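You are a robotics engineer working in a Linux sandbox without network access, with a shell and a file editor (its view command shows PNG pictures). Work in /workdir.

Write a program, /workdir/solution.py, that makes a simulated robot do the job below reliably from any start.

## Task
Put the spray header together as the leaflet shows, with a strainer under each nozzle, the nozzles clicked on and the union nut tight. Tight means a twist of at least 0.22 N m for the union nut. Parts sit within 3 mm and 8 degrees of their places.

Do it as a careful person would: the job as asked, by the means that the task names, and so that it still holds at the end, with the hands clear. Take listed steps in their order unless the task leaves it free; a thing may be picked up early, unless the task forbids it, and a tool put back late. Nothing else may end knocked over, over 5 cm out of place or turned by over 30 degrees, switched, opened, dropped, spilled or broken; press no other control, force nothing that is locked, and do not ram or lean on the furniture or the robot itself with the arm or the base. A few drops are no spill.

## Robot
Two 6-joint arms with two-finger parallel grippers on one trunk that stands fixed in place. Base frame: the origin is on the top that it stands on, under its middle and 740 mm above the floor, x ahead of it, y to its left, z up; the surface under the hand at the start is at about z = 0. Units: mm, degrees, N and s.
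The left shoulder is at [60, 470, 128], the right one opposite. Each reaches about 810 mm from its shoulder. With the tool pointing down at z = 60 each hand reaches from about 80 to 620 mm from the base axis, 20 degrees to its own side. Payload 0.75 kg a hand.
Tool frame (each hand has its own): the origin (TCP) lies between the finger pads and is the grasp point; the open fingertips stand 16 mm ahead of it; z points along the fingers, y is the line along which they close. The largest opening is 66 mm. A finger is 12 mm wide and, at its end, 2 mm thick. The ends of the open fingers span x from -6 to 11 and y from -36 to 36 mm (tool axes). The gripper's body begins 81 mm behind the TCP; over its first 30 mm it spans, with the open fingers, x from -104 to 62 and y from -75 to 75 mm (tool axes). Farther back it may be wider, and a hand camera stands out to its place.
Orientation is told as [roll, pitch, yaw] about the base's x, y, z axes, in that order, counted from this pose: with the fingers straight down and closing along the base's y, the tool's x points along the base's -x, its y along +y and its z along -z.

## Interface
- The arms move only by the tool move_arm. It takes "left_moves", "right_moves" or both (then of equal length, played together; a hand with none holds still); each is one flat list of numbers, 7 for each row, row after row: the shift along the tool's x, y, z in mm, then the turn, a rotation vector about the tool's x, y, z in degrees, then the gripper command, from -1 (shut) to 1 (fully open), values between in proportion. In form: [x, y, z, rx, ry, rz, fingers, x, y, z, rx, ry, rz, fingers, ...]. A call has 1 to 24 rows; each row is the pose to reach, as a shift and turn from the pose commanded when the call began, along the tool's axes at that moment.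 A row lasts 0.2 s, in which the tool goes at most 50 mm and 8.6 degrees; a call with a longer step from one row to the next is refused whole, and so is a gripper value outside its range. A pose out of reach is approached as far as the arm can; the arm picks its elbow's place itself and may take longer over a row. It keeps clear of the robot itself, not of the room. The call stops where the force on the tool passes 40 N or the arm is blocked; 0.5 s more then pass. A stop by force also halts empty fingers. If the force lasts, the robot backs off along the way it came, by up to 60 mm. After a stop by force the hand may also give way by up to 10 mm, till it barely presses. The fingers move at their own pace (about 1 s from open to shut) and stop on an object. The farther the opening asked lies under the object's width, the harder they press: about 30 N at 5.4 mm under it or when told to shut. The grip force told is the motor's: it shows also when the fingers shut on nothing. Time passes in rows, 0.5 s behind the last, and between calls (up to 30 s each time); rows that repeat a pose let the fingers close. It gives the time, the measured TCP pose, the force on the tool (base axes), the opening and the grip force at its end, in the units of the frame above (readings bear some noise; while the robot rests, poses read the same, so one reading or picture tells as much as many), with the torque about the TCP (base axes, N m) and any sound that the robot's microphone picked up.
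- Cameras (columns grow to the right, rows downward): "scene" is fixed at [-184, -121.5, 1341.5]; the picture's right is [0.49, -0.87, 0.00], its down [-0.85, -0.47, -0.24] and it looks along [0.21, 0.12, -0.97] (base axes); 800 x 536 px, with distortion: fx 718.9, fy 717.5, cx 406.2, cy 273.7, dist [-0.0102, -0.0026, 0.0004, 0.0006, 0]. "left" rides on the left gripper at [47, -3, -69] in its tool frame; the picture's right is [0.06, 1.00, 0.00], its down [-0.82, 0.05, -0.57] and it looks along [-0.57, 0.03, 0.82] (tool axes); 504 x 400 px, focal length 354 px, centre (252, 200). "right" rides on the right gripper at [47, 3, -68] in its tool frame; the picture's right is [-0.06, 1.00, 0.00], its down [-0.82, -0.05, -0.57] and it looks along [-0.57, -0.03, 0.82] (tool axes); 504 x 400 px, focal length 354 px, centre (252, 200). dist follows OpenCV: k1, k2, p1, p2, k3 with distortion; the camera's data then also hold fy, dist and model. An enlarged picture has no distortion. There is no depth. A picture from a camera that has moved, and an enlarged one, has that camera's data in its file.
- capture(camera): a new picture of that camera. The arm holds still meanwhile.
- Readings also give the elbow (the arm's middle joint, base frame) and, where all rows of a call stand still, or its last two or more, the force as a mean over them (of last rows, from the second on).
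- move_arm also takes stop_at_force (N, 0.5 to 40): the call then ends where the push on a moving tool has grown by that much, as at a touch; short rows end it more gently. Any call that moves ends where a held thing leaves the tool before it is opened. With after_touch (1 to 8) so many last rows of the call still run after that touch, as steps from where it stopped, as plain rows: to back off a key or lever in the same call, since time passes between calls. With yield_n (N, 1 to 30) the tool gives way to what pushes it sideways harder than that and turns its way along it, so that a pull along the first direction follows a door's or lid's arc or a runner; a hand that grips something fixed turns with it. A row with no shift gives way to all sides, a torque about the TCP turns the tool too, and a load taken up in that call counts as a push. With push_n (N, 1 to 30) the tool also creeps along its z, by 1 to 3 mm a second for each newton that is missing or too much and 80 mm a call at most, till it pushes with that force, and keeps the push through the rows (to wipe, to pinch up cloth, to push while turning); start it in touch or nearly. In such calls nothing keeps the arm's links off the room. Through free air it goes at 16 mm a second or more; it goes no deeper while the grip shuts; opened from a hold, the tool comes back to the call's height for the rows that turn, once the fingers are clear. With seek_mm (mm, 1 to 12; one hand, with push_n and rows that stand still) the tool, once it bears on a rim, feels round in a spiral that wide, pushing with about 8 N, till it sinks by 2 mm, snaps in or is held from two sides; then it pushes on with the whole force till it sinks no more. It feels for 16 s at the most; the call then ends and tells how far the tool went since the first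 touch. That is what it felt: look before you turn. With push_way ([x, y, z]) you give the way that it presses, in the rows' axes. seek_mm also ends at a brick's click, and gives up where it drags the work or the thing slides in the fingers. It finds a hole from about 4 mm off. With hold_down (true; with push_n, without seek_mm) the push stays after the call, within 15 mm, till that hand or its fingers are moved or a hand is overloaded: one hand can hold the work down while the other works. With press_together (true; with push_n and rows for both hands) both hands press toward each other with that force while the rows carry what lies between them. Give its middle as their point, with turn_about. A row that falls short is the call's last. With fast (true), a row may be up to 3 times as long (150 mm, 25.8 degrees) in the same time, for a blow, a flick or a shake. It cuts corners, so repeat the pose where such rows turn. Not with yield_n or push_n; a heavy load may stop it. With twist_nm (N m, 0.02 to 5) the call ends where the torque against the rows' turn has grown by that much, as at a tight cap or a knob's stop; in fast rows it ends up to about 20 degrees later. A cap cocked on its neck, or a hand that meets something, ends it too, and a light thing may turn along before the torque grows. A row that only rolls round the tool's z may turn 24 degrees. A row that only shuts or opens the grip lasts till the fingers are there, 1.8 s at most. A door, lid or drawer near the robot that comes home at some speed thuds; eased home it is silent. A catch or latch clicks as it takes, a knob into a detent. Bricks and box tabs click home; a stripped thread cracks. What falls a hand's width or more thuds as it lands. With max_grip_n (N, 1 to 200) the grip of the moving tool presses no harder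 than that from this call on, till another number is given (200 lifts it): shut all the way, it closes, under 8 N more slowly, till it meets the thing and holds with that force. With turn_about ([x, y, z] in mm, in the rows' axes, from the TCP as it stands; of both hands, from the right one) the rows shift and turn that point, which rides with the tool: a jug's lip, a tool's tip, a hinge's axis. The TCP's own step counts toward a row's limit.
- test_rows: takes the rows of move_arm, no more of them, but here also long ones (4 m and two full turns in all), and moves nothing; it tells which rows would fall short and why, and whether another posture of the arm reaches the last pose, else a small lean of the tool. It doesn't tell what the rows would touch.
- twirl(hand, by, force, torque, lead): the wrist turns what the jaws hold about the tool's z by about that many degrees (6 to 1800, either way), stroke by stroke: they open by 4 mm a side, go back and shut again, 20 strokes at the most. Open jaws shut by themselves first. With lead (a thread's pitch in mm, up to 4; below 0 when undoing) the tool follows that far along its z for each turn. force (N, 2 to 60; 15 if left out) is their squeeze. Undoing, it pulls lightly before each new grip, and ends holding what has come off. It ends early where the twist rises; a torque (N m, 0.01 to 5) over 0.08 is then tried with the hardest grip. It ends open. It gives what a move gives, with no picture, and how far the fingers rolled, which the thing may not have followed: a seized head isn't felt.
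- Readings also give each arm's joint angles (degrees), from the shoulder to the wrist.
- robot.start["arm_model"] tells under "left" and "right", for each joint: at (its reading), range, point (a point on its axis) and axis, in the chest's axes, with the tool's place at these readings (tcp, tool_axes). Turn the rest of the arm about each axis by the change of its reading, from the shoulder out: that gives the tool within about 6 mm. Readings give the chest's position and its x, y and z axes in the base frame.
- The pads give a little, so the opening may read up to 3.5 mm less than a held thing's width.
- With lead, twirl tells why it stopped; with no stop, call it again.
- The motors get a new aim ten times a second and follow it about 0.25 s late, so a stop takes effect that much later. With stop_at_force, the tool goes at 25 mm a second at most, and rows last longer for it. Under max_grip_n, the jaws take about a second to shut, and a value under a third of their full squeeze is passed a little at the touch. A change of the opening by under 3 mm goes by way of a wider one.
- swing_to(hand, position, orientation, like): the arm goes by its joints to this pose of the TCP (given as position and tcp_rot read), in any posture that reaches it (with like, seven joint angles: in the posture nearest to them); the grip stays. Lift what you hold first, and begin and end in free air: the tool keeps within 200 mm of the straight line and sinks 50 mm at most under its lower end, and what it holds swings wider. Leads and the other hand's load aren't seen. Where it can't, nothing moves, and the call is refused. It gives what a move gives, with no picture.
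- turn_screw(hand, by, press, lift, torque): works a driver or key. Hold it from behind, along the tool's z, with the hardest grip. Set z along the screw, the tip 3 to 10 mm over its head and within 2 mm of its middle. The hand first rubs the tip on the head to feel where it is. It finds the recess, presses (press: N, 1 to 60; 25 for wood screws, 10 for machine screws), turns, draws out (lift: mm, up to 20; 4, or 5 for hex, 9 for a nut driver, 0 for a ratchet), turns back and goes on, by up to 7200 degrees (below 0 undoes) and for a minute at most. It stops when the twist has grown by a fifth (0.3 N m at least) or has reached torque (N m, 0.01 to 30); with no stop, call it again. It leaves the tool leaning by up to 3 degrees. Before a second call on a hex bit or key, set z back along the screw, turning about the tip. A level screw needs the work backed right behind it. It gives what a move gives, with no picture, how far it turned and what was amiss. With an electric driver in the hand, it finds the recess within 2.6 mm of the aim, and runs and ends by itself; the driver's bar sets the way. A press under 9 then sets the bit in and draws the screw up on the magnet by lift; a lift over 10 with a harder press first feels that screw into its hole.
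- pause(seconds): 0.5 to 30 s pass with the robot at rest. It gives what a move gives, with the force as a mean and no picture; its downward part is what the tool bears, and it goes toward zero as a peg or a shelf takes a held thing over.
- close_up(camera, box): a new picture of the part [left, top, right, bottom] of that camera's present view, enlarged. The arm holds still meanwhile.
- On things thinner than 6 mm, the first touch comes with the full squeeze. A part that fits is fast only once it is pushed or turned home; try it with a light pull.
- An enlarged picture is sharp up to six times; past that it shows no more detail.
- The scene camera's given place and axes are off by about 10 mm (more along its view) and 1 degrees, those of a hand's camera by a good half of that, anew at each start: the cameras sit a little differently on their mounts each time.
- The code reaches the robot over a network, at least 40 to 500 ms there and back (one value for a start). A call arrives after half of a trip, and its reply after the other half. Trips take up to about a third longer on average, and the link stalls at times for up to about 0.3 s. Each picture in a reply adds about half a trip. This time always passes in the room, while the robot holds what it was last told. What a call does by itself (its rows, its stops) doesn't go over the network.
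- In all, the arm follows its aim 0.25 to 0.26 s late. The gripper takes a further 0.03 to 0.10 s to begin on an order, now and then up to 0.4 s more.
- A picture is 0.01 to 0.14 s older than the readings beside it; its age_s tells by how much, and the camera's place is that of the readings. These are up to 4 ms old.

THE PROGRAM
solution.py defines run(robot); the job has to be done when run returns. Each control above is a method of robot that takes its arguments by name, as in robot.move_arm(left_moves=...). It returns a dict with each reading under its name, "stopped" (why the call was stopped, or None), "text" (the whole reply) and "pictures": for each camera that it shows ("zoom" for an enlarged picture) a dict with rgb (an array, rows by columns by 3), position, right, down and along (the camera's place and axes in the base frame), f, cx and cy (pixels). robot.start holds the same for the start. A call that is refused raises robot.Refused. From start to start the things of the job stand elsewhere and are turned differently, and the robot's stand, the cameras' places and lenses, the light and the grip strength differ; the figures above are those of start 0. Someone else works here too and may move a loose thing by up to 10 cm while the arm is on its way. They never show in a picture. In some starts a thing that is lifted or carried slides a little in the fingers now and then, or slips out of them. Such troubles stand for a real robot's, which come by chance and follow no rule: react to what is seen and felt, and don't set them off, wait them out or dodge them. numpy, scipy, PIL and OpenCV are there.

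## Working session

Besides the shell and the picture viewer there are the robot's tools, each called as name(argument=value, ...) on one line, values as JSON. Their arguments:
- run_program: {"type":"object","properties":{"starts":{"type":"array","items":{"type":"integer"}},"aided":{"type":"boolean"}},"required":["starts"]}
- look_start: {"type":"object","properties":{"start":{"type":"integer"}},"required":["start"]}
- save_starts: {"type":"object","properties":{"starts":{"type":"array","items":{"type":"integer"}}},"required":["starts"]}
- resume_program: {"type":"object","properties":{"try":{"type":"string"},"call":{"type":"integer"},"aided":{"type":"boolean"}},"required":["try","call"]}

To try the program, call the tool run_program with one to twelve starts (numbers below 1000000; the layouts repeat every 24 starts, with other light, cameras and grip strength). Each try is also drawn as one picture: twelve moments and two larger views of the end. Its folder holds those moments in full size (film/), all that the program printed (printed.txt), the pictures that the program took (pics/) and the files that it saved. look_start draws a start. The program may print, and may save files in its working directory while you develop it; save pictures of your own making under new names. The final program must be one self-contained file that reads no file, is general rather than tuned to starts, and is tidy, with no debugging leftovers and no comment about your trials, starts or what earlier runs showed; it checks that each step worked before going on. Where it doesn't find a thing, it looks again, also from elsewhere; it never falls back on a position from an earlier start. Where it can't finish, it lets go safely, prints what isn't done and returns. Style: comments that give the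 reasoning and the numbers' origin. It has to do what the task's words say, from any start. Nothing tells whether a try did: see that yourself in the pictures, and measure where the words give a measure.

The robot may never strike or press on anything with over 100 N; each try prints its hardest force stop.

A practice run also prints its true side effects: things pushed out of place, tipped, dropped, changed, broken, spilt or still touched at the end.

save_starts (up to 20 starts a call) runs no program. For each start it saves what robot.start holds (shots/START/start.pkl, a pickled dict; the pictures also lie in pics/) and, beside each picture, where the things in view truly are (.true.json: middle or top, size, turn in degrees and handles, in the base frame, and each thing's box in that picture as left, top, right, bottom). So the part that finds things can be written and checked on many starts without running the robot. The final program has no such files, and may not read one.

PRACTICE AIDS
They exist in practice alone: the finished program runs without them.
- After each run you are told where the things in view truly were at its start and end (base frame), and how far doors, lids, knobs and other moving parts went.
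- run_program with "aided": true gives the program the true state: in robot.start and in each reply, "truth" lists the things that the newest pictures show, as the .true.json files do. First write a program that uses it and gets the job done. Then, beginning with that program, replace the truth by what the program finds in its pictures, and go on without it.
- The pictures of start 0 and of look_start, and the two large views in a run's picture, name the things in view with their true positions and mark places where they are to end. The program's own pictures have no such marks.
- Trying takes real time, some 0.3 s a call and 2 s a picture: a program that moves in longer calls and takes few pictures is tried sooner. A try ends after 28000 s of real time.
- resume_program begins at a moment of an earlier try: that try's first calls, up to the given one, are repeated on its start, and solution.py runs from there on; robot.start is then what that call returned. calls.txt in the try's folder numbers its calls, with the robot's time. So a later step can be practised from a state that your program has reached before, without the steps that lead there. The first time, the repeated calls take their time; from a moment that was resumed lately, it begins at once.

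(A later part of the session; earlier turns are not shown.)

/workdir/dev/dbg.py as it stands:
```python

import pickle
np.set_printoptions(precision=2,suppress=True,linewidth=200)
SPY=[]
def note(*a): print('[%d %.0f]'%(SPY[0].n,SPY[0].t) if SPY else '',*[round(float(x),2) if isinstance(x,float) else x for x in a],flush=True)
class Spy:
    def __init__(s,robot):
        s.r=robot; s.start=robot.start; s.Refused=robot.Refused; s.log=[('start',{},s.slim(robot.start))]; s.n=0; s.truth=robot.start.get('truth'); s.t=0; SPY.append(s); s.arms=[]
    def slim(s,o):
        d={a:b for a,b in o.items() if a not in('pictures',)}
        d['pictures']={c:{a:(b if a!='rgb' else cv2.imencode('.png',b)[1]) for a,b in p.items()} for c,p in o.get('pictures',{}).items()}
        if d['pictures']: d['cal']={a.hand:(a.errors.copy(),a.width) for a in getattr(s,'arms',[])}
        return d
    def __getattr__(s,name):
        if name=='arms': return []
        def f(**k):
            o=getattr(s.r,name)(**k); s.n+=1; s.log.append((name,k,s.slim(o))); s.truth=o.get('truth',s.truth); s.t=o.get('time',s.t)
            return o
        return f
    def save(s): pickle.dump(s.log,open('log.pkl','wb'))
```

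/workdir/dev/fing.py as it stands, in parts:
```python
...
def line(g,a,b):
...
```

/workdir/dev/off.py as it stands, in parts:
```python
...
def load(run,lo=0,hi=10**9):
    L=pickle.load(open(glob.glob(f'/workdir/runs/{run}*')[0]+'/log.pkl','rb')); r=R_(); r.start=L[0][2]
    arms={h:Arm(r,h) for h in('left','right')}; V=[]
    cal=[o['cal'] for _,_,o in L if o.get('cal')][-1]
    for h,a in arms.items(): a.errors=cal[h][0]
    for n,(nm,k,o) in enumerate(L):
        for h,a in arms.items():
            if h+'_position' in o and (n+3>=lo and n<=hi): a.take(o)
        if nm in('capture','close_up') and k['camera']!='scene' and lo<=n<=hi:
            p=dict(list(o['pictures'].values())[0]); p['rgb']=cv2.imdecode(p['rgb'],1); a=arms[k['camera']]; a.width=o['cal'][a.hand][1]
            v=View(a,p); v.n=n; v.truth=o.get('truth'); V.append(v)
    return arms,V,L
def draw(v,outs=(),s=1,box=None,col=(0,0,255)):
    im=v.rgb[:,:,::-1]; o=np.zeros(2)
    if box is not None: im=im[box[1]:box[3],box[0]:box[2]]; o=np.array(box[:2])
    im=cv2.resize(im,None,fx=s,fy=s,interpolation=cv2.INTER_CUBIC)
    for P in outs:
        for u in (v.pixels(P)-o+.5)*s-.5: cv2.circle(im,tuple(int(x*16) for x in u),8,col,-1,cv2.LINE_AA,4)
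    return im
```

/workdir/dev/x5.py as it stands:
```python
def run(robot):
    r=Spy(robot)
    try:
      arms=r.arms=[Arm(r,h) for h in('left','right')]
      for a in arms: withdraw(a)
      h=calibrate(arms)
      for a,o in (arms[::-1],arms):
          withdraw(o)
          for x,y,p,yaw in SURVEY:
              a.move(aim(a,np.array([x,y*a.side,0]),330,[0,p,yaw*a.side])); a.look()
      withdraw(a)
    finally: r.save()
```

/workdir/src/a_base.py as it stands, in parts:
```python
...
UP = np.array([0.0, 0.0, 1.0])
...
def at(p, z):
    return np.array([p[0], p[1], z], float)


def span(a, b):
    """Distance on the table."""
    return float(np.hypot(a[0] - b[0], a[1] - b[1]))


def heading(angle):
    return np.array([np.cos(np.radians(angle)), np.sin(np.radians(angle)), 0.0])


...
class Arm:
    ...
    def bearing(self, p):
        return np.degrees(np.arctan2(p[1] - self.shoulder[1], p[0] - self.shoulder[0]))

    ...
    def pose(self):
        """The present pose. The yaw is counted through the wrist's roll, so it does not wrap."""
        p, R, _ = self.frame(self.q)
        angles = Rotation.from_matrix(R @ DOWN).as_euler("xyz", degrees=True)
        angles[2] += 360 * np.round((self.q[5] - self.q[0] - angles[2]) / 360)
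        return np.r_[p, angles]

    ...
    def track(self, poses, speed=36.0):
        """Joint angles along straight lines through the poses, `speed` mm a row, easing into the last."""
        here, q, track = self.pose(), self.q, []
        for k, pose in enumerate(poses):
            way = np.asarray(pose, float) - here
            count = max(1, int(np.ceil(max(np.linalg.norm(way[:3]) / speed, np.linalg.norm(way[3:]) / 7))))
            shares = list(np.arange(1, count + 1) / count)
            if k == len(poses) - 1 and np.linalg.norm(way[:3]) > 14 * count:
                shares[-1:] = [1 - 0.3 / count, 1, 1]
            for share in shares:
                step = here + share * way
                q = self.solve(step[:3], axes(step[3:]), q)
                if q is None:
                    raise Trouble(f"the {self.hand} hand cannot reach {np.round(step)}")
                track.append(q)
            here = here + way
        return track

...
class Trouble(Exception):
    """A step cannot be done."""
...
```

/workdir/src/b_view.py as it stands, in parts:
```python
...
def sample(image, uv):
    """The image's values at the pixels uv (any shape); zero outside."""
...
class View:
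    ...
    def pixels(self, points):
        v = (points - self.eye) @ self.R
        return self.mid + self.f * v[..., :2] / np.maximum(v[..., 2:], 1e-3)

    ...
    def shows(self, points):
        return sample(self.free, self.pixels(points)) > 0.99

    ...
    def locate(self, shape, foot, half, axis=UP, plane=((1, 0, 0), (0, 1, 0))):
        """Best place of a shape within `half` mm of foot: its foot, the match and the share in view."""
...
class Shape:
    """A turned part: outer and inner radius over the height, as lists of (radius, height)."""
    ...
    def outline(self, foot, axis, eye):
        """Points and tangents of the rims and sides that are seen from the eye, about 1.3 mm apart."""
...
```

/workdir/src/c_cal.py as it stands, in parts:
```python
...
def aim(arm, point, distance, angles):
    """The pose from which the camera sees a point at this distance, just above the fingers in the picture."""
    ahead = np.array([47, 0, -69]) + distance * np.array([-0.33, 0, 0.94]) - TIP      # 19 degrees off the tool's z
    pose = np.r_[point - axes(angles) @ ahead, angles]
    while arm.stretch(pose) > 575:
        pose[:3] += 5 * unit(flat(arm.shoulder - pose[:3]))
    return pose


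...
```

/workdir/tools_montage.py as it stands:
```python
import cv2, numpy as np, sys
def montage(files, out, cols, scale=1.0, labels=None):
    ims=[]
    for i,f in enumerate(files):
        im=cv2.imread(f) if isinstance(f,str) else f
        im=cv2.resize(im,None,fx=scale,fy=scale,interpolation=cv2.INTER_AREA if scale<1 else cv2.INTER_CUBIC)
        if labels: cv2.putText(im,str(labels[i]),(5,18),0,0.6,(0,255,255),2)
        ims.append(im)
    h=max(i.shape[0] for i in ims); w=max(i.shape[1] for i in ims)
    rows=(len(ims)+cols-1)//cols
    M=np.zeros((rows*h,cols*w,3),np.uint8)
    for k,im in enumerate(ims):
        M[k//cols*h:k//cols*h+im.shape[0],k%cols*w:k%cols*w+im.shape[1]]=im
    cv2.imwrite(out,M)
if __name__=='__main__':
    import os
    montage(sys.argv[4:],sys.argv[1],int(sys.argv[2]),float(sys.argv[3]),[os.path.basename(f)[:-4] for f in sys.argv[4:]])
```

View /workdir/tmp/m.png

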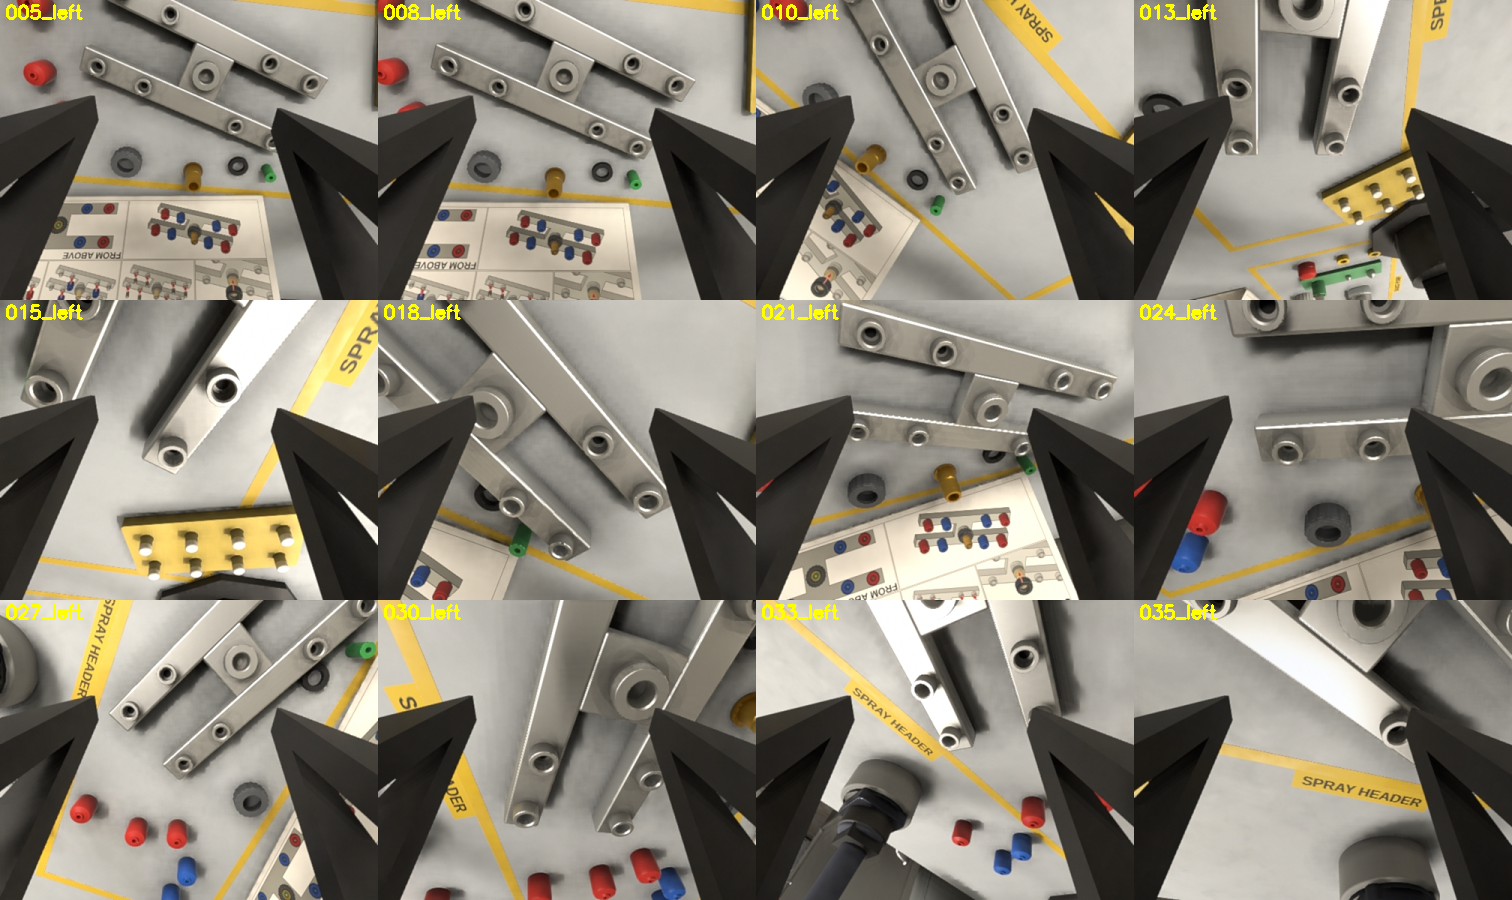

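```bash
cd /workdir && rm -f tmp/m.png && sed -i "s#glob.glob(f'/workdir/runs/{run}\*')\[0\]+'/log.pkl'#f'/workdir/runs/{run}/log.pkl'#" dev/off.py && python - <<'E'
exec(open('/workdir/dev/off.py').read())
ims=[]
for run in('014_start2','014_start4'):
    arms,V,L=load(run,56); ims+=[draw(v) for v in V[-8:]]
montage(ims[:16],'/workdir/tmp/m.png',4,0.8)
E
```

```text
(no output)
```

View /workdir/tmp/m.png

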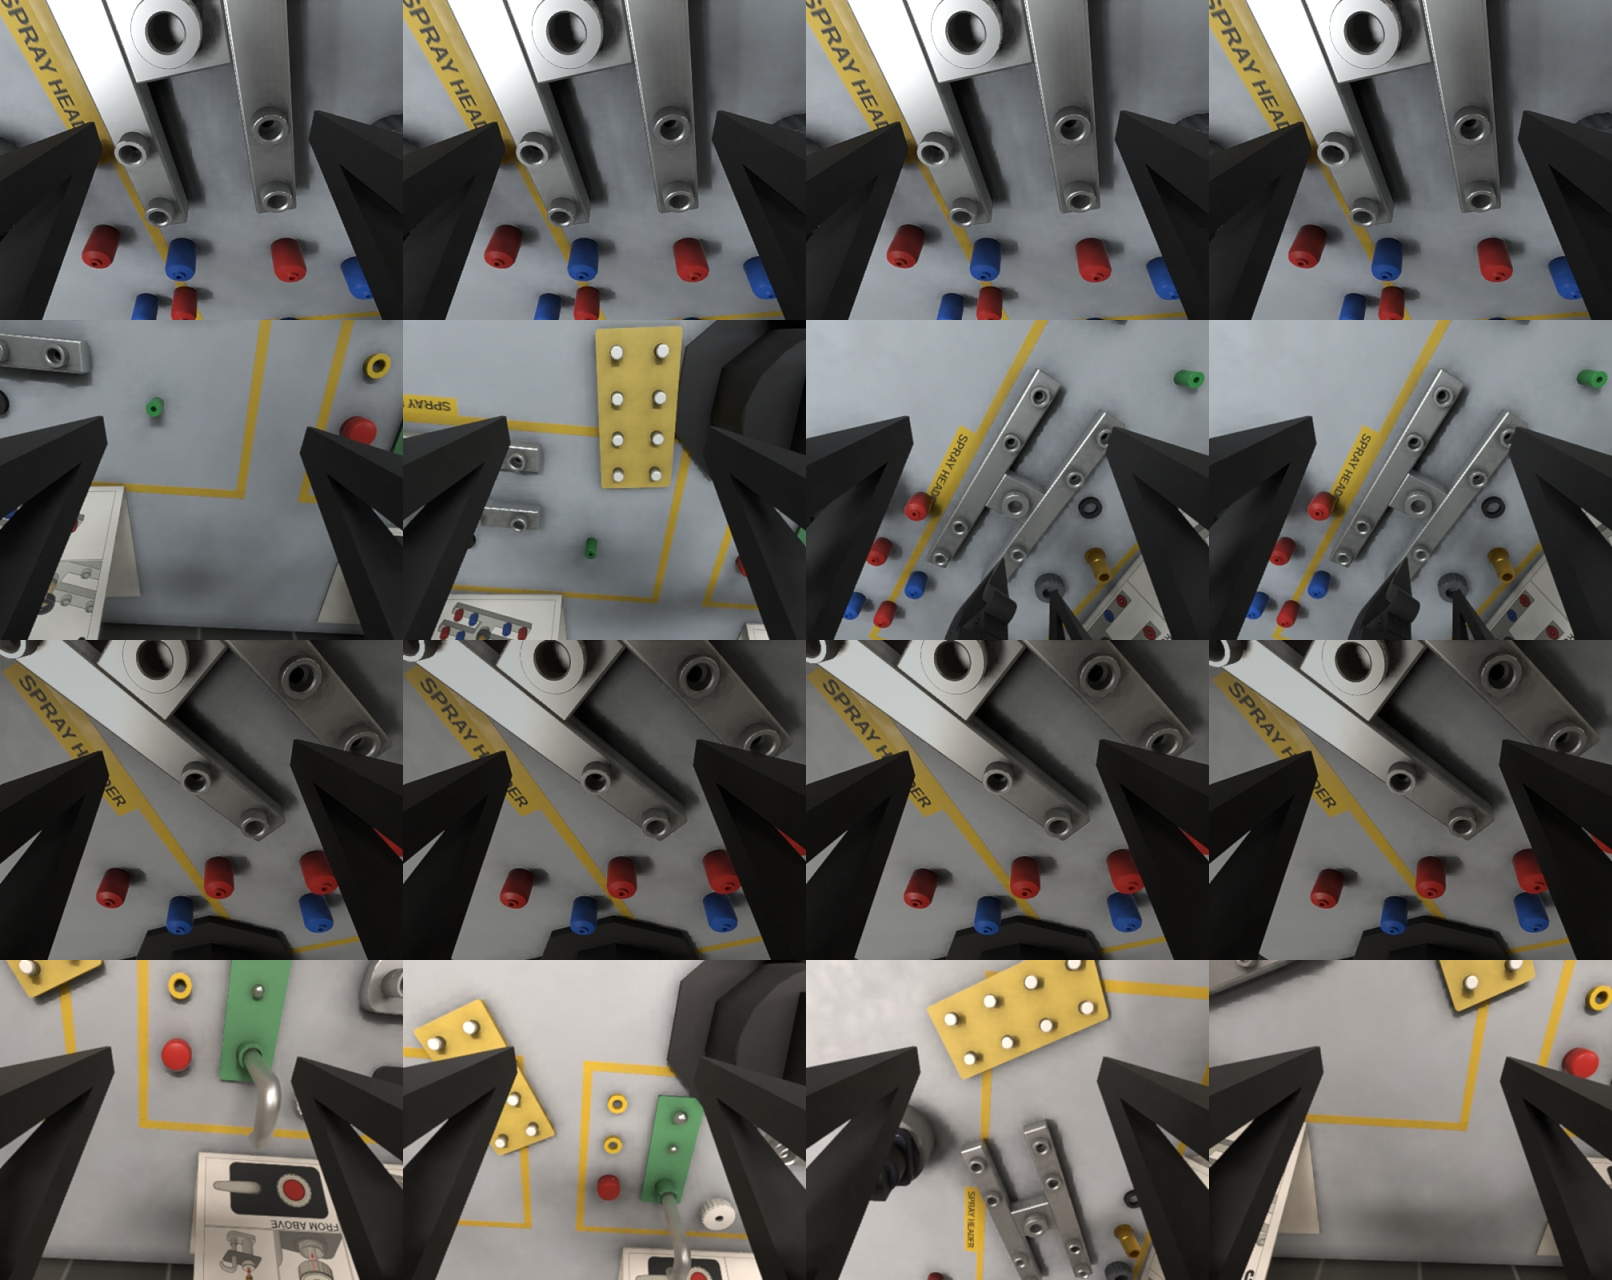

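```bash
cd /workdir && python - <<'E'
import pickle
for run in('014_start2','014_start4'):
  L=pickle.load(open(f'runs/{run}/log.pkl','rb'))
  for n,(nm,k,o) in enumerate(L):
    if nm=='move_arm' and (o['stopped'] or n>27) and n<50:
        h=[x for x in k if 'moves' in x][0][:-6]; print(n,h,len(k[h+'_moves'])//7,o[h+'_position'],o[h+'_tcp_rot'],o[h+'_joint angles'],o['stopped'])
print(L[45][2]['text'])
E
```

```text
28 left 5 [234.7, 327.6, 233.4] [-3.0, 3.6, -0.5] [35.2, -24.6, 0.0, 113.3, 4.6, 92.6, 34.8] None
29 right 11 [160.4, -22.2, 253.8] [-1.5, 7.6, -0.3] [74.3, 24.9, 0.0, 50.3, 7.4, 108.2, 76.6] None
31 right 7 [155.3, 50.6, 248.5] [14.2, 11.1, -27.8] [77.1, 24.5, 0.0, 53.6, 6.8, 85.3, 106.7] None
33 right 7 [159.0, 6.6, 185.8] [-7.5, -4.6, -68.2] [76.8, 34.1, 0.0, 48.2, 3.7, 105.7, 146.0] None
35 right 7 [188.4, 60.6, 115.3] [1.8, 1.0, -98.0] [77.0, 41.0, 0.0, 49.2, -1.7, 88.6, 175.0] None
37 right 21 [188.7, 61.1, 115.3] [1.8, 1.2, -98.0] [77.0, 41.1, 0.0, 49.0, -1.7, 88.6, 175.0] None
38 right 20 [188.9, 62.8, 115.2] [1.8, 1.6, -98.3] [77.0, 41.1, 0.0, 49.0, -1.7, 88.1, 175.4] None
40 right 21 [188.9, 62.8, 114.9] [1.8, 1.6, -98.3] [77.0, 41.1, 0.0, 49.0, -1.7, 88.1, 175.4] None
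41 right 15 [188.7, 62.5, 114.9] [1.5, 1.5, -98.5] [76.9, 41.1, 0.0, 49.0, -1.4, 88.2, 175.4] None
43 right 21 [189.7, 62.6, 115.3] [1.5, 1.6, -98.6] [76.8, 41.1, 0.0, 48.9, -1.3, 88.3, 175.4] None
44 right 12 [190.4, 62.2, 115.2] [1.5, 1.6, -98.7] [76.7, 41.1, 0.0, 48.9, -1.3, 88.3, 175.4] None
46 right 21 [191.6, 62.2, 115.1] [1.5, 1.6, -98.8] [76.6, 41.2, 0.0, 48.8, -1.3, 88.3, 175.4] None
47 right 7 [192.6, 61.0, 115.6] [1.1, 1.3, -99.1] [76.3, 41.2, 0.0, 48.7, -1.0, 88.6, 175.4] None
49 right 21 [193.3, 61.9, 114.9] [1.1, 1.6, -99.1] [76.3, 41.2, 0.0, 48.8, -1.0, 88.3, 175.3] None
29 left 7 [206.0, -40.3, 122.4] [-3.0, 1.5, -176.0] [74.8, 40.4, 0.0, 48.9, -2.1, 93.3, -101.2] None
31 left 21 [247.1, 261.3, 212.1] [1.7, 1.9, -40.1] [49.1, -13.4, 0.0, 107.5, -1.4, 88.0, 9.0] None
32 left 7 [252.6, 339.3, 230.1] [2.2, 1.6, -6.4] [35.2, -22.2, 0.0, 112.0, -1.2, 92.7, 28.7] None
33 right 9 [169.7, -115.1, 259.0] [-1.1, 8.0, -0.3] [69.0, 5.1, 0.0, 78.1, 7.2, 100.6, 70.3] None
35 right 5 [157.9, -148.2, 246.6] [13.0, 13.0, -28.6] [66.3, -13.9, 0.0, 103.4, 11.9, 76.5, 95.0] None
37 right 9 [196.3, -57.9, 180.7] [-10.6, -3.8, -68.3] [69.3, 22.1, 0.0, 69.2, 5.3, 98.6, 138.2] None
39 right 7 [187.5, -136.0, 118.0] [-1.4, 1.0, -99.1] [68.2, 3.0, 0.0, 107.9, 1.8, 68.4, 166.6] None
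41 right 21 [186.6, -137.7, 116.0] [-1.3, 0.8, -107.4] [68.3, 2.7, 0.0, 108.7, 1.5, 67.9, 175.1] None
42 right 20 [186.4, -137.7, 116.0] [-1.4, 0.8, -107.6] [68.3, 2.7, 0.0, 108.7, 1.6, 67.9, 175.3] None
44 right 21 [187.1, -138.4, 116.2] [-1.5, 0.8, -107.8] [68.1, 2.6, 0.0, 108.8, 1.7, 67.9, 175.3] None
45 right 14 [188.9, -139.3, 116.2] [-2.3, 0.8, -108.8] [67.3, 2.6, 0.0, 108.8, 2.6, 67.9, 175.2] None
47 right 21 [189.9, -139.7, 116.6] [-2.4, 0.9, -109.1] [67.2, 2.5, 0.0, 108.8, 2.7, 68.0, 175.2] None
48 right 11 [190.7, -139.5, 116.1] [-2.9, 1.1, -109.7] [66.8, 2.5, 0.0, 108.9, 3.2, 67.7, 175.2] None
time: 108.6
left_position: [251.0, 340.5, 229.6]
left_tcp_rot: [2.2, 1.5, -6.1]
left_wrist_force: [2.5, -0.9, 0.0]
left_moment: [-0.03, 0.01, -0.01]
left_gripper_width: 66.1
left_finger_force: 0.1
left_joint angles: [35.2, -22.7, 0.0, 112.4, -1.2, 92.7, 29.0]
left_elbow: [9.7, 502.0, 427.3]
right_position: [188.9, -139.3, 116.2]
right_tcp_rot: [-2.3, 0.8, -108.8]
right_wrist_force: [0.9, 2.8, -1.8]
right_moment: [0.13, -0.16, -0.01]
right_gripper_width: 66.2
right_finger_force: 0.1
right_joint angles: [67.3, 2.6, 0.0, 108.8, 2.6, 67.9, 175.2]
right_elbow: [88.2, -402.8, 423.9]
right hand out of reach, approached as far as the arm can: row 1 (row 1: joint 6 at its end (1 is at the shoulder); short by 3.0 mm and 6.0 degrees)
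right joints allow a turn about the tool's z of: [0.0, -350.0]
chest position: [-0.1, 0.1, 128.0]
chest axes: [[1.0, 0.0, 0.0], [0.0, 1.0, 0.0], [0.0, 0.0, 1.0]]
```

```bash
cd /workdir && python - <<'E'
s=open('src/a_base.py').read()
s=s.replace("np.round((self.q[5] - self.q[0] - angles[2]) / 360)","np.round((self.side * (self.q[5] - self.q[0]) - angles[2]) / 360)")
s=s.replace("                if q is None:\n                    raise Trouble(f\"the {self.hand} hand cannot","                if q is None or (q < self.limits[:, 0]).any() or (q > self.limits[:, 1]).any():\n                    raise Trouble(f\"the {self.hand} hand cannot")
open('src/a_base.py','w').write(s)
s=open('src/c_cal.py').read()
s=s.replace("""    ahead = np""","""    middle = arm.bearing(point)
    angles = np.r_[angles[:2], np.clip(angles[2], middle - 155, middle + 155)]      # the wrist rolls 175 either way
    ahead = np""")
open('src/c_cal.py','w').write(s)
E
cat src/a_base.py src/b_view.py src/c_cal.py dev/dbg.py dev/x5.py > solution.py
```

```text
(no output)
```

run_program(starts=[2,4,7,21], aided=true)

```text
start 2: the program ran to its end; ended at 170 s after 69 calls; force stops 0; side effects: none; picture: runs/015_start2/film.png
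truly, at the start (base frame, mm): spray header middle [188.0, 78.0, 20.0], turned -91.0 degrees; jet strainer middle [24.0, 341.0, 16.0], turned 96.0 degrees; jet strainer middle [68.0, 346.0, 16.0], turned 96.0 degrees; jet strainer middle [111.0, 351.0, 16.0], turned 96.0 degrees; jet strainer middle [155.0, 356.0, 16.0], turned 96.0 degrees; jet strainer middle [29.0, 297.0, 16.0], turned 96.0 degrees; jet strainer middle [72.0, 302.0, 16.0], turned 96.0 degrees; jet strainer middle [116.0, 307.0, 16.0], turned 96.0 degrees; jet strainer middle [160.0, 312.0, 16.0], turned 96.0 degrees; flow restrictor middle [276.0, 286.0, 14.0], turned 111.0 degrees; sealing washer middle [285.0, 107.0, 4.0], turned 109.0 degrees; hose tail middle [341.0, 44.0, 22.0], turned 84.0 degrees; red nozzle middle [69.0, -85.0, 17.0], turned 95.0 degrees; blue nozzle middle [136.0, -117.0, 17.0], turned 112.0 degrees; blue nozzle middle [68.0, -203.0, 17.0], turned 73.0 degrees; red nozzle middle [90.0, 7.0, 17.0], turned 62.0 degrees
truly, at the end (base frame, mm): spray header middle [188.0, 78.0, 20.0], turned -91.0 degrees; jet strainer middle [24.0, 341.0, 16.0], turned 96.0 degrees; jet strainer middle [68.0, 346.0, 16.0], turned 96.0 degrees; jet strainer middle [111.0, 351.0, 16.0], turned 96.0 degrees; jet strainer middle [155.0, 356.0, 16.0], turned 96.0 degrees; jet strainer middle [29.0, 297.0, 16.0], turned 96.0 degrees; jet strainer middle [72.0, 302.0, 16.0], turned 96.0 degrees; jet strainer middle [116.0, 307.0, 16.0], turned 96.0 degrees; jet strainer middle [160.0, 312.0, 16.0], turned 96.0 degrees; flow restrictor middle [276.0, 286.0, 14.0], turned 111.0 degrees; sealing washer middle [285.0, 107.0, 4.0], turned 109.0 degrees; hose tail middle [341.0, 44.0, 22.0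], turned 84.0 degrees; red nozzle middle [69.0, -85.0, 17.0], turned 95.0 degrees; blue nozzle middle [136.0, -117.0, 17.0], turned 112.0 degrees; blue nozzle middle [68.0, -203.0, 17.0], turned 73.0 degrees; red nozzle middle [90.0, 7.0, 17.0], turned 62.0 degrees
[50 124] gauge [194.97  75.54 -92.13] [0.14 0.41 0.57] [7, 6, 6, 4, 4, 5, 5, 7, 3, 4, 1, 5, 6, 3, 4, 4, 4, 3, 9, 3, 4, 2]

start 4: the program ran to its end; ended at 168 s after 73 calls; force stops 0; side effects: none; picture: runs/015_start4/film.png
truly, at the start (base frame, mm): spray header middle [193.0, -113.0, 20.0], turned -67.0 degrees; jet strainer middle [78.0, 152.0, 16.0], turned 117.0 degrees; jet strainer middle [118.0, 171.0, 16.0], turned 117.0 degrees; jet strainer middle [157.0, 191.0, 16.0], turned 117.0 degrees; jet strainer middle [196.0, 211.0, 16.0], turned 117.0 degrees; jet strainer middle [98.0, 112.0, 16.0], turned 117.0 degrees; jet strainer middle [138.0, 132.0, 16.0], turned 117.0 degrees; jet strainer middle [177.0, 152.0, 16.0], turned 117.0 degrees; jet strainer middle [216.0, 172.0, 16.0], turned 117.0 degrees; flow restrictor middle [354.0, -29.0, 14.0], turned 75.0 degrees; sealing washer middle [339.0, -83.0, 4.0], turned 104.0 degrees; hose tail middle [340.0, -150.0, 22.0], turned 83.0 degrees; red nozzle middle [144.0, -300.0, 17.0], turned 79.0 degrees; blue nozzle middle [213.0, -387.0, 17.0], turned 91.0 degrees; blue nozzle middle [82.0, -338.0, 17.0], turned 119.0 degrees; red nozzle middle [230.0, -328.0, 17.0], turned 91.0 degrees
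truly, at the end (base frame, mm): spray header middle [193.0, -113.0, 20.0], turned -67.0 degrees; jet strainer middle [78.0, 152.0, 16.0], turned 117.0 degrees; jet strainer middle [118.0, 171.0, 16.0], turned 117.0 degrees; jet strainer middle [157.0, 191.0, 16.0], turned 117.0 degrees; jet strainer middle [196.0, 211.0, 16.0], turned 117.0 degrees; jet strainer middle [98.0, 112.0, 16.0], turned 117.0 degrees; jet strainer middle [138.0, 132.0, 16.0], turned 117.0 degrees; jet strainer middle [177.0, 152.0, 16.0], turned 117.0 degrees; jet strainer middle [216.0, 172.0, 16.0], turned 117.0 degrees; flow restrictor middle [354.0, -29.0, 14.0], turned 75.0 degrees; sealing washer middle [339.0, -83.0, 4.0], turned 104.0 degrees; hose tail middle [340.0, -150.0, 22.0], turned 83.0 degrees; red nozzle middle [144.0, -300.0, 17.0], turned 79.0 degrees; blue nozzle middle [213.0, -387.0, 17.0], turned 91.0 degrees; blue nozzle middle [82.0, -338.0, 17.0], turned 119.0 degrees; red nozzle middle [230.0, -328.0, 17.0], turned 91.0 degrees
[54 127] gauge [ 195.29 -118.16  111.76] [0.14 0.44 1.37] [4, 7, 1, 2, 2, 3, 4, 9, 3, 4, 4, 7, 6, 4, 2, 4, 4, 2, 6, 3, 4, 2]

start 7: the program ran to its end; ended at 166 s after 69 calls; force stops 0; side effects: none; picture: runs/015_start7/film.png
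truly, at the start (base frame, mm): spray header middle [170.0, 80.0, 20.0], turned -91.0 degrees; jet strainer middle [247.0, 416.0, 16.0], turned 50.0 degrees; jet strainer middle [281.0, 387.0, 16.0], turned 50.0 degrees; jet strainer middle [315.0, 359.0, 16.0], turned 50.0 degrees; jet strainer middle [348.0, 331.0, 16.0], turned 50.0 degrees; jet strainer middle [219.0, 382.0, 16.0], turned 50.0 degrees; jet strainer middle [253.0, 354.0, 16.0], turned 50.0 degrees; jet strainer middle [286.0, 325.0, 16.0], turned 50.0 degrees; jet strainer middle [320.0, 297.0, 16.0], turned 50.0 degrees; flow restrictor middle [367.0, 190.0, 14.0], turned 120.0 degrees; sealing washer middle [286.0, 103.0, 4.0], turned 67.0 degrees; hose tail middle [361.0, 53.0, 22.0], turned 67.0 degrees; red nozzle middle [118.0, -96.0, 17.0], turned 107.0 degrees; blue nozzle middle [301.0, -52.0, 17.0], turned 95.0 degrees; blue nozzle middle [157.0, -271.0, 17.0], turned 119.0 degrees; red nozzle middle [182.0, -97.0, 17.0], turned 64.0 degrees
truly, at the end (base frame, mm): spray header middle [170.0, 80.0, 20.0], turned -91.0 degrees; jet strainer middle [247.0, 416.0, 16.0], turned 50.0 degrees; jet strainer middle [281.0, 387.0, 16.0], turned 50.0 degrees; jet strainer middle [315.0, 359.0, 16.0], turned 50.0 degrees; jet strainer middle [219.0, 382.0, 16.0], turned 50.0 degrees; jet strainer middle [253.0, 354.0, 16.0], turned 50.0 degrees; jet strainer middle [286.0, 325.0, 16.0], turned 50.0 degrees; jet strainer middle [320.0, 297.0, 16.0], turned 50.0 degrees; flow restrictor middle [367.0, 190.0, 14.0], turned 120.0 degrees; sealing washer middle [286.0, 103.0, 4.0], turned 67.0 degrees; hose tail middle [361.0, 53.0, 22.0], turned 67.0 degrees; red nozzle middle [118.0, -96.0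, 17.0], turned 107.0 degrees; blue nozzle middle [301.0, -52.0, 17.0], turned 95.0 degrees; blue nozzle middle [157.0, -271.0, 17.0], turned 119.0 degrees; red nozzle middle [182.0, -97.0, 17.0], turned 64.0 degrees; red nozzle middle [39.0, -136.0, 17.0], turned 72.0 degrees
[50 120] gauge [168.39  80.07 -90.88] [0.17 0.41 1.  ] [7, 6, 5, 4, 3, 5, 5, 7, 3, 4, 1, 5, 7, 3, 4, 5, 4, 3, 9, 4, 4, 1]

start 21: the program ran to its end; ended at 165 s after 69 calls; force stops 0; side effects: none; picture: runs/015_start21/film.png
truly, at the start (base frame, mm): spray header middle [221.0, 100.0, 20.0], turned -90.0 degrees; jet strainer middle [200.0, 396.0, 16.0], turned 73.0 degrees; jet strainer middle [242.0, 383.0, 16.0], turned 73.0 degrees; jet strainer middle [284.0, 370.0, 16.0], turned 73.0 degrees; jet strainer middle [326.0, 357.0, 16.0], turned 73.0 degrees; jet strainer middle [187.0, 354.0, 16.0], turned 73.0 degrees; jet strainer middle [229.0, 341.0, 16.0], turned 73.0 degrees; jet strainer middle [271.0, 328.0, 16.0], turned 73.0 degrees; jet strainer middle [313.0, 315.0, 16.0], turned 73.0 degrees; flow restrictor middle [367.0, 173.0, 14.0], turned 87.0 degrees; sealing washer middle [389.0, 72.0, 4.0], turned 92.0 degrees; hose tail middle [329.0, 48.0, 22.0], turned 114.0 degrees; red nozzle middle [109.0, -110.0, 17.0], turned 74.0 degrees; blue nozzle middle [84.0, -184.0, 17.0], turned 81.0 degrees; blue nozzle middle [280.0, -283.0, 17.0], turned 78.0 degrees; red nozzle middle [190.0, -119.0, 17.0], turned 122.0 degrees
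truly, at the end (base frame, mm): spray header middle [221.0, 100.0, 20.0], turned -90.0 degrees; jet strainer middle [200.0, 396.0, 16.0], turned 73.0 degrees; jet strainer middle [242.0, 383.0, 16.0], turned 73.0 degrees; jet strainer middle [284.0, 370.0, 16.0], turned 73.0 degrees; jet strainer middle [187.0, 354.0, 16.0], turned 73.0 degrees; jet strainer middle [229.0, 341.0, 16.0], turned 73.0 degrees; jet strainer middle [271.0, 328.0, 16.0], turned 73.0 degrees; jet strainer middle [313.0, 315.0, 16.0], turned 73.0 degrees; flow restrictor middle [367.0, 173.0, 14.0], turned 87.0 degrees; sealing washer middle [389.0, 72.0, 4.0], turned 92.0 degrees; hose tail middle [329.0, 48.0, 22.0], turned 114.0 degrees; red nozzle middle [109.0, -110.0, 17.0], turned 74.0 degrees; blue nozzle middle [84.0, -184.0, 17.0], turned 81.0 degrees; blue nozzle middle [280.0, -283.0, 17.0], turned 78.0 degrees; red nozzle middle [190.0, -119.0, 17.0], turned 122.0 degrees; red nozzle middle [139.0, -158.0, 17.0], turned 88.0 degrees
[50 121] gauge [223.97 101.79  90.99] [0.14 0.41 0.62] [7, 7, 4, 5, 5, 7, 5, 7, 4, 5, 2, 5, 7, 2, 3, 4, 4, 3, 8, 3, 3, 1]
```

```bash
cd /workdir && rm -f tmp/m.png && cat > dev/col.py <<'E'
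exec(open('/workdir/dev/off.py').read())
S={'flow restrictor':(Shape([(8,0),(8,28)],[(3,28)]),5.5,28,0),'sealing washer':(Shape([(15,0),(15,8)],[(9,0),(9,8)]),12,8,0),
'hose tail':(Shape([(15,0),(15,3),(11.4,3),(11.4,37),(9.7,43)],[(7,43)]),8.4,43,0),'nut':(Shape([(22,0),(22,17),(20,18.5)],[(12,18.5)]),16,18.5,0),
'red nozzle':(Shape([(14,0),(14,26),(13,28.5),(6,31),(5,33)],[(2.5,33)]),10,30,0),'jet strainer':(Shape([(6,9.5),(6,24)]),3,24,4)}
S['blue nozzle']=S['red nozzle']; C={}; ims={}
for run in('015_start2','015_start4','015_start7','015_start21','014_start0','014_start12'):
    arms,V,L=load(run); T=L[0][2]['truth']
    if '014' in run: V=[v for v in V if v.arm.hand=='left']
    white={a:np.median(np.vstack([np.log(v.rgb[v.free>0][::50]+10.)-np.log(v.rgb[v.free>0][::50,1:2]+10.) for v in V[:23] if v.arm is a]),0) for a in {v.arm for v in V}}
    print(run,list(white.values()))
    for v in V:
        for t in T:
            if t['name'] not in S: continue
            sh,r,z,z0=S[t['name']]; p=at(t['centre'],z0)
            if not v.shows(p+[0,0,z]) or span(p,v.eye)>0.9*v.eye[2]: continue
            q,m,share=v.locate(sh,p,10)
            if share<.95: continue
            ring=lambda r,z: q+np.array([heading(a)*r+[0,0,z] for a in range(0,360,15)])
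            c=np.median(np.log(sample(v.rgb,v.pixels(ring(r,z)))+10.),0)-white[v.arm]; bg=np.median(np.log(v.rgb[v.free>0][::50,1]+10.))
            C.setdefault(t['name'],[]).append([c[0]-c[1],c[2]-c[1],c.mean()-bg,m,span(p,q)])
            u=v.pixels(q+[0,0,z/2]).astype(int); k=int(30*354/np.linalg.norm(q-v.eye))
            if k<u[0]<504-k and k<u[1]<400-k: ims.setdefault(t['name'],[]).append((k,cv2.resize(draw(v,[sh.outline(q,UP,v.eye)[0]],100/k,[u[0]-k,u[1]-k,u[0]+k,u[1]+k],(0,255,255)),(200,200))))
for k,c in C.items(): print(k,len(c)); print(np.percentile(c,[1,10,50,90,99],axis=0).T)
M=[]
for k,l in ims.items():
    l.sort(key=lambda x:-x[0]); M+=[l[i*len(l)//12][1] for i in range(8)]
montage(M,'/workdir/tmp/m.png',8)
E
python dev/col.py
```

```text
015_start2 [array([-0.03,  0.  ,  0.02]), array([-0.03,  0.  ,  0.02])]
015_start4 [array([ 0.03,  0.  , -0.03]), array([ 0.01,  0.  , -0.03])]
015_start7 [array([ 0.05,  0.  , -0.06]), array([ 0.08,  0.  , -0.07])]
015_start21 [array([0.03, 0.  , 0.02]), array([0.01, 0.  , 0.02])]
014_start0 [array([ 0.02,  0.  , -0.05])]
014_start12 [array([-0.09,  0.  ,  0.04])]
sealing washer 42
[[-0.    0.01  0.02  0.04  0.05]
 [-0.04 -0.02 -0.02  0.    0.01]
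 [-1.34 -1.24 -1.1  -1.01 -0.99]
 [ 0.83  0.86  0.92  0.94  0.95]
 [ 1.63  2.11  6.21  9.6  10.2 ]]
hose tail 33
[[ 0.2   0.22  0.24  0.25  0.26]
 [-0.8  -0.76 -0.69 -0.54 -0.52]
 [-0.72 -0.67 -0.58 -0.48 -0.4 ]
 [ 0.67  0.69  0.75  0.83  0.83]
 [ 1.24  2.08  5.76  9.29 10.28]]
flow restrictor 32
[[-0.72 -0.71 -0.68 -0.62 -0.57]
 [-0.59 -0.58 -0.56 -0.53 -0.51]
 [-0.81 -0.68 -0.51 -0.42 -0.41]
 [ 0.79  0.81  0.86  0.91  0.93]
 [ 0.69  1.38  5.17 10.34 12.81]]
blue nozzle 20
[[-0.58 -0.54 -0.5  -0.42 -0.4 ]
 [ 0.5   0.57  0.6   0.62  0.62]
 [-0.58 -0.54 -0.51 -0.38 -0.32]
 [ 0.68  0.72  0.8   0.87  0.89]
 [ 0.35  0.95  3.38  6.53  8.95]]
red nozzle 47
[[ 0.78  0.88  1.11  1.18  1.21]
 [-0.15 -0.12 -0.09 -0.04 -0.02]
 [-0.72 -0.69 -0.64 -0.51 -0.41]
 [ 0.73  0.74  0.79  0.88  0.91]
 [ 0.57  0.94  4.26  5.9   6.37]]
jet strainer 94
[[-0.03 -0.02  0.02  0.03  0.04]
 [-0.05 -0.04 -0.03 -0.01  0.05]
 [ 0.05  0.31  0.37  0.47  0.5 ]
 [ 0.72  0.75  0.8   0.91  0.97]
 [ 0.26  1.3   6.    8.11 11.49]]
```

View /workdir/tmp/m.png

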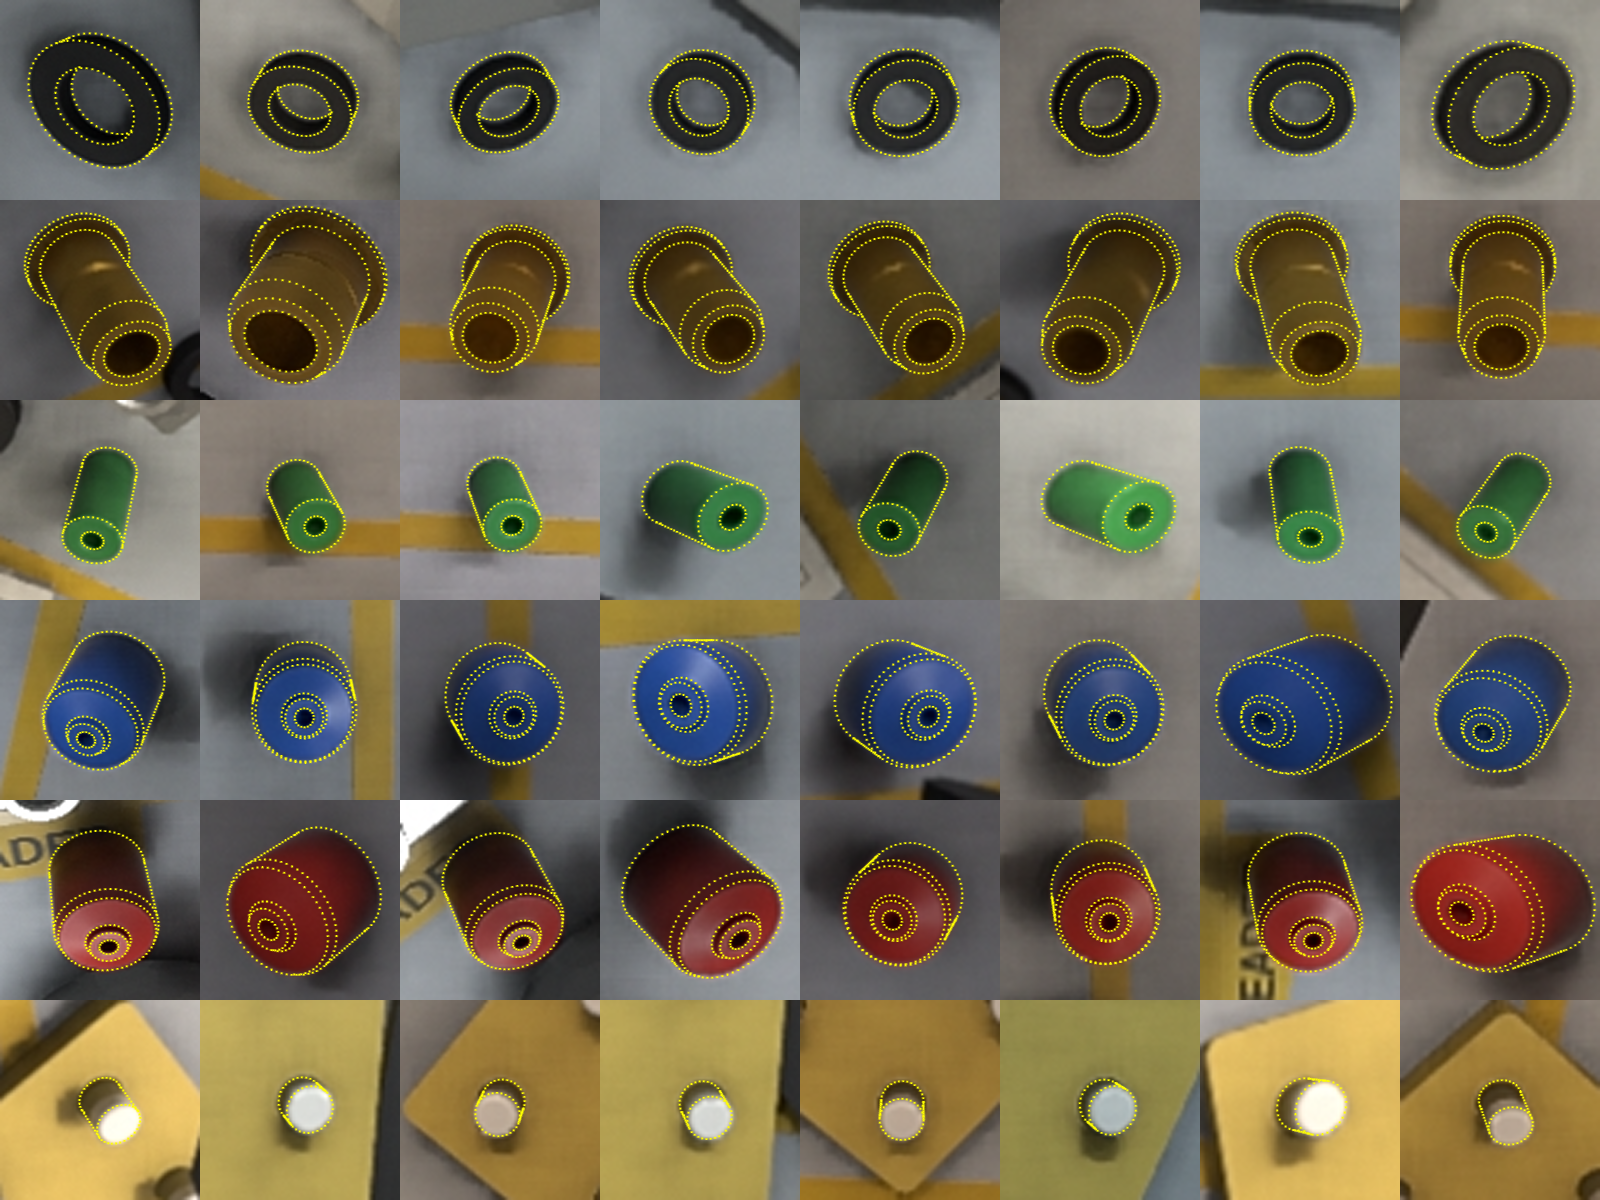

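```bash
cd /workdir && rm -f tmp/m.png && python - <<'E'
exec(open('/workdir/dev/off.py').read())
ims=[]
for run in('015_start2','015_start4','015_start7','015_start21'):
    arms,V,L=load(run); xs=np.arange(-60,560); ys=np.arange(520,-480,-1)
    P=np.stack([*np.meshgrid(xs,ys),np.zeros((len(ys),len(xs)))],-1).astype(float); best=np.full(P.shape[:2],9.); im=np.zeros(P.shape,'u1')
    for v in V[-8:]:
        ok=sample(cv2.erode(v.free,np.ones((5,5))),v.pixels(P))>.99; d=np.where(ok,np.linalg.norm((P-v.eye)[...,:2],axis=-1)/v.eye[2],9); k=d<best
        im[k]=sample(v.rgb,v.pixels(P))[k][:,::-1]; best=np.minimum(best,d)
    for x in(0,400): cv2.line(im,(x+60,0),(x+60,1000),(255,255,0),1)
    ims.append(im)
montage(ims,'/workdir/tmp/m.png',4,0.7)
E
```

```text
(no output)
```

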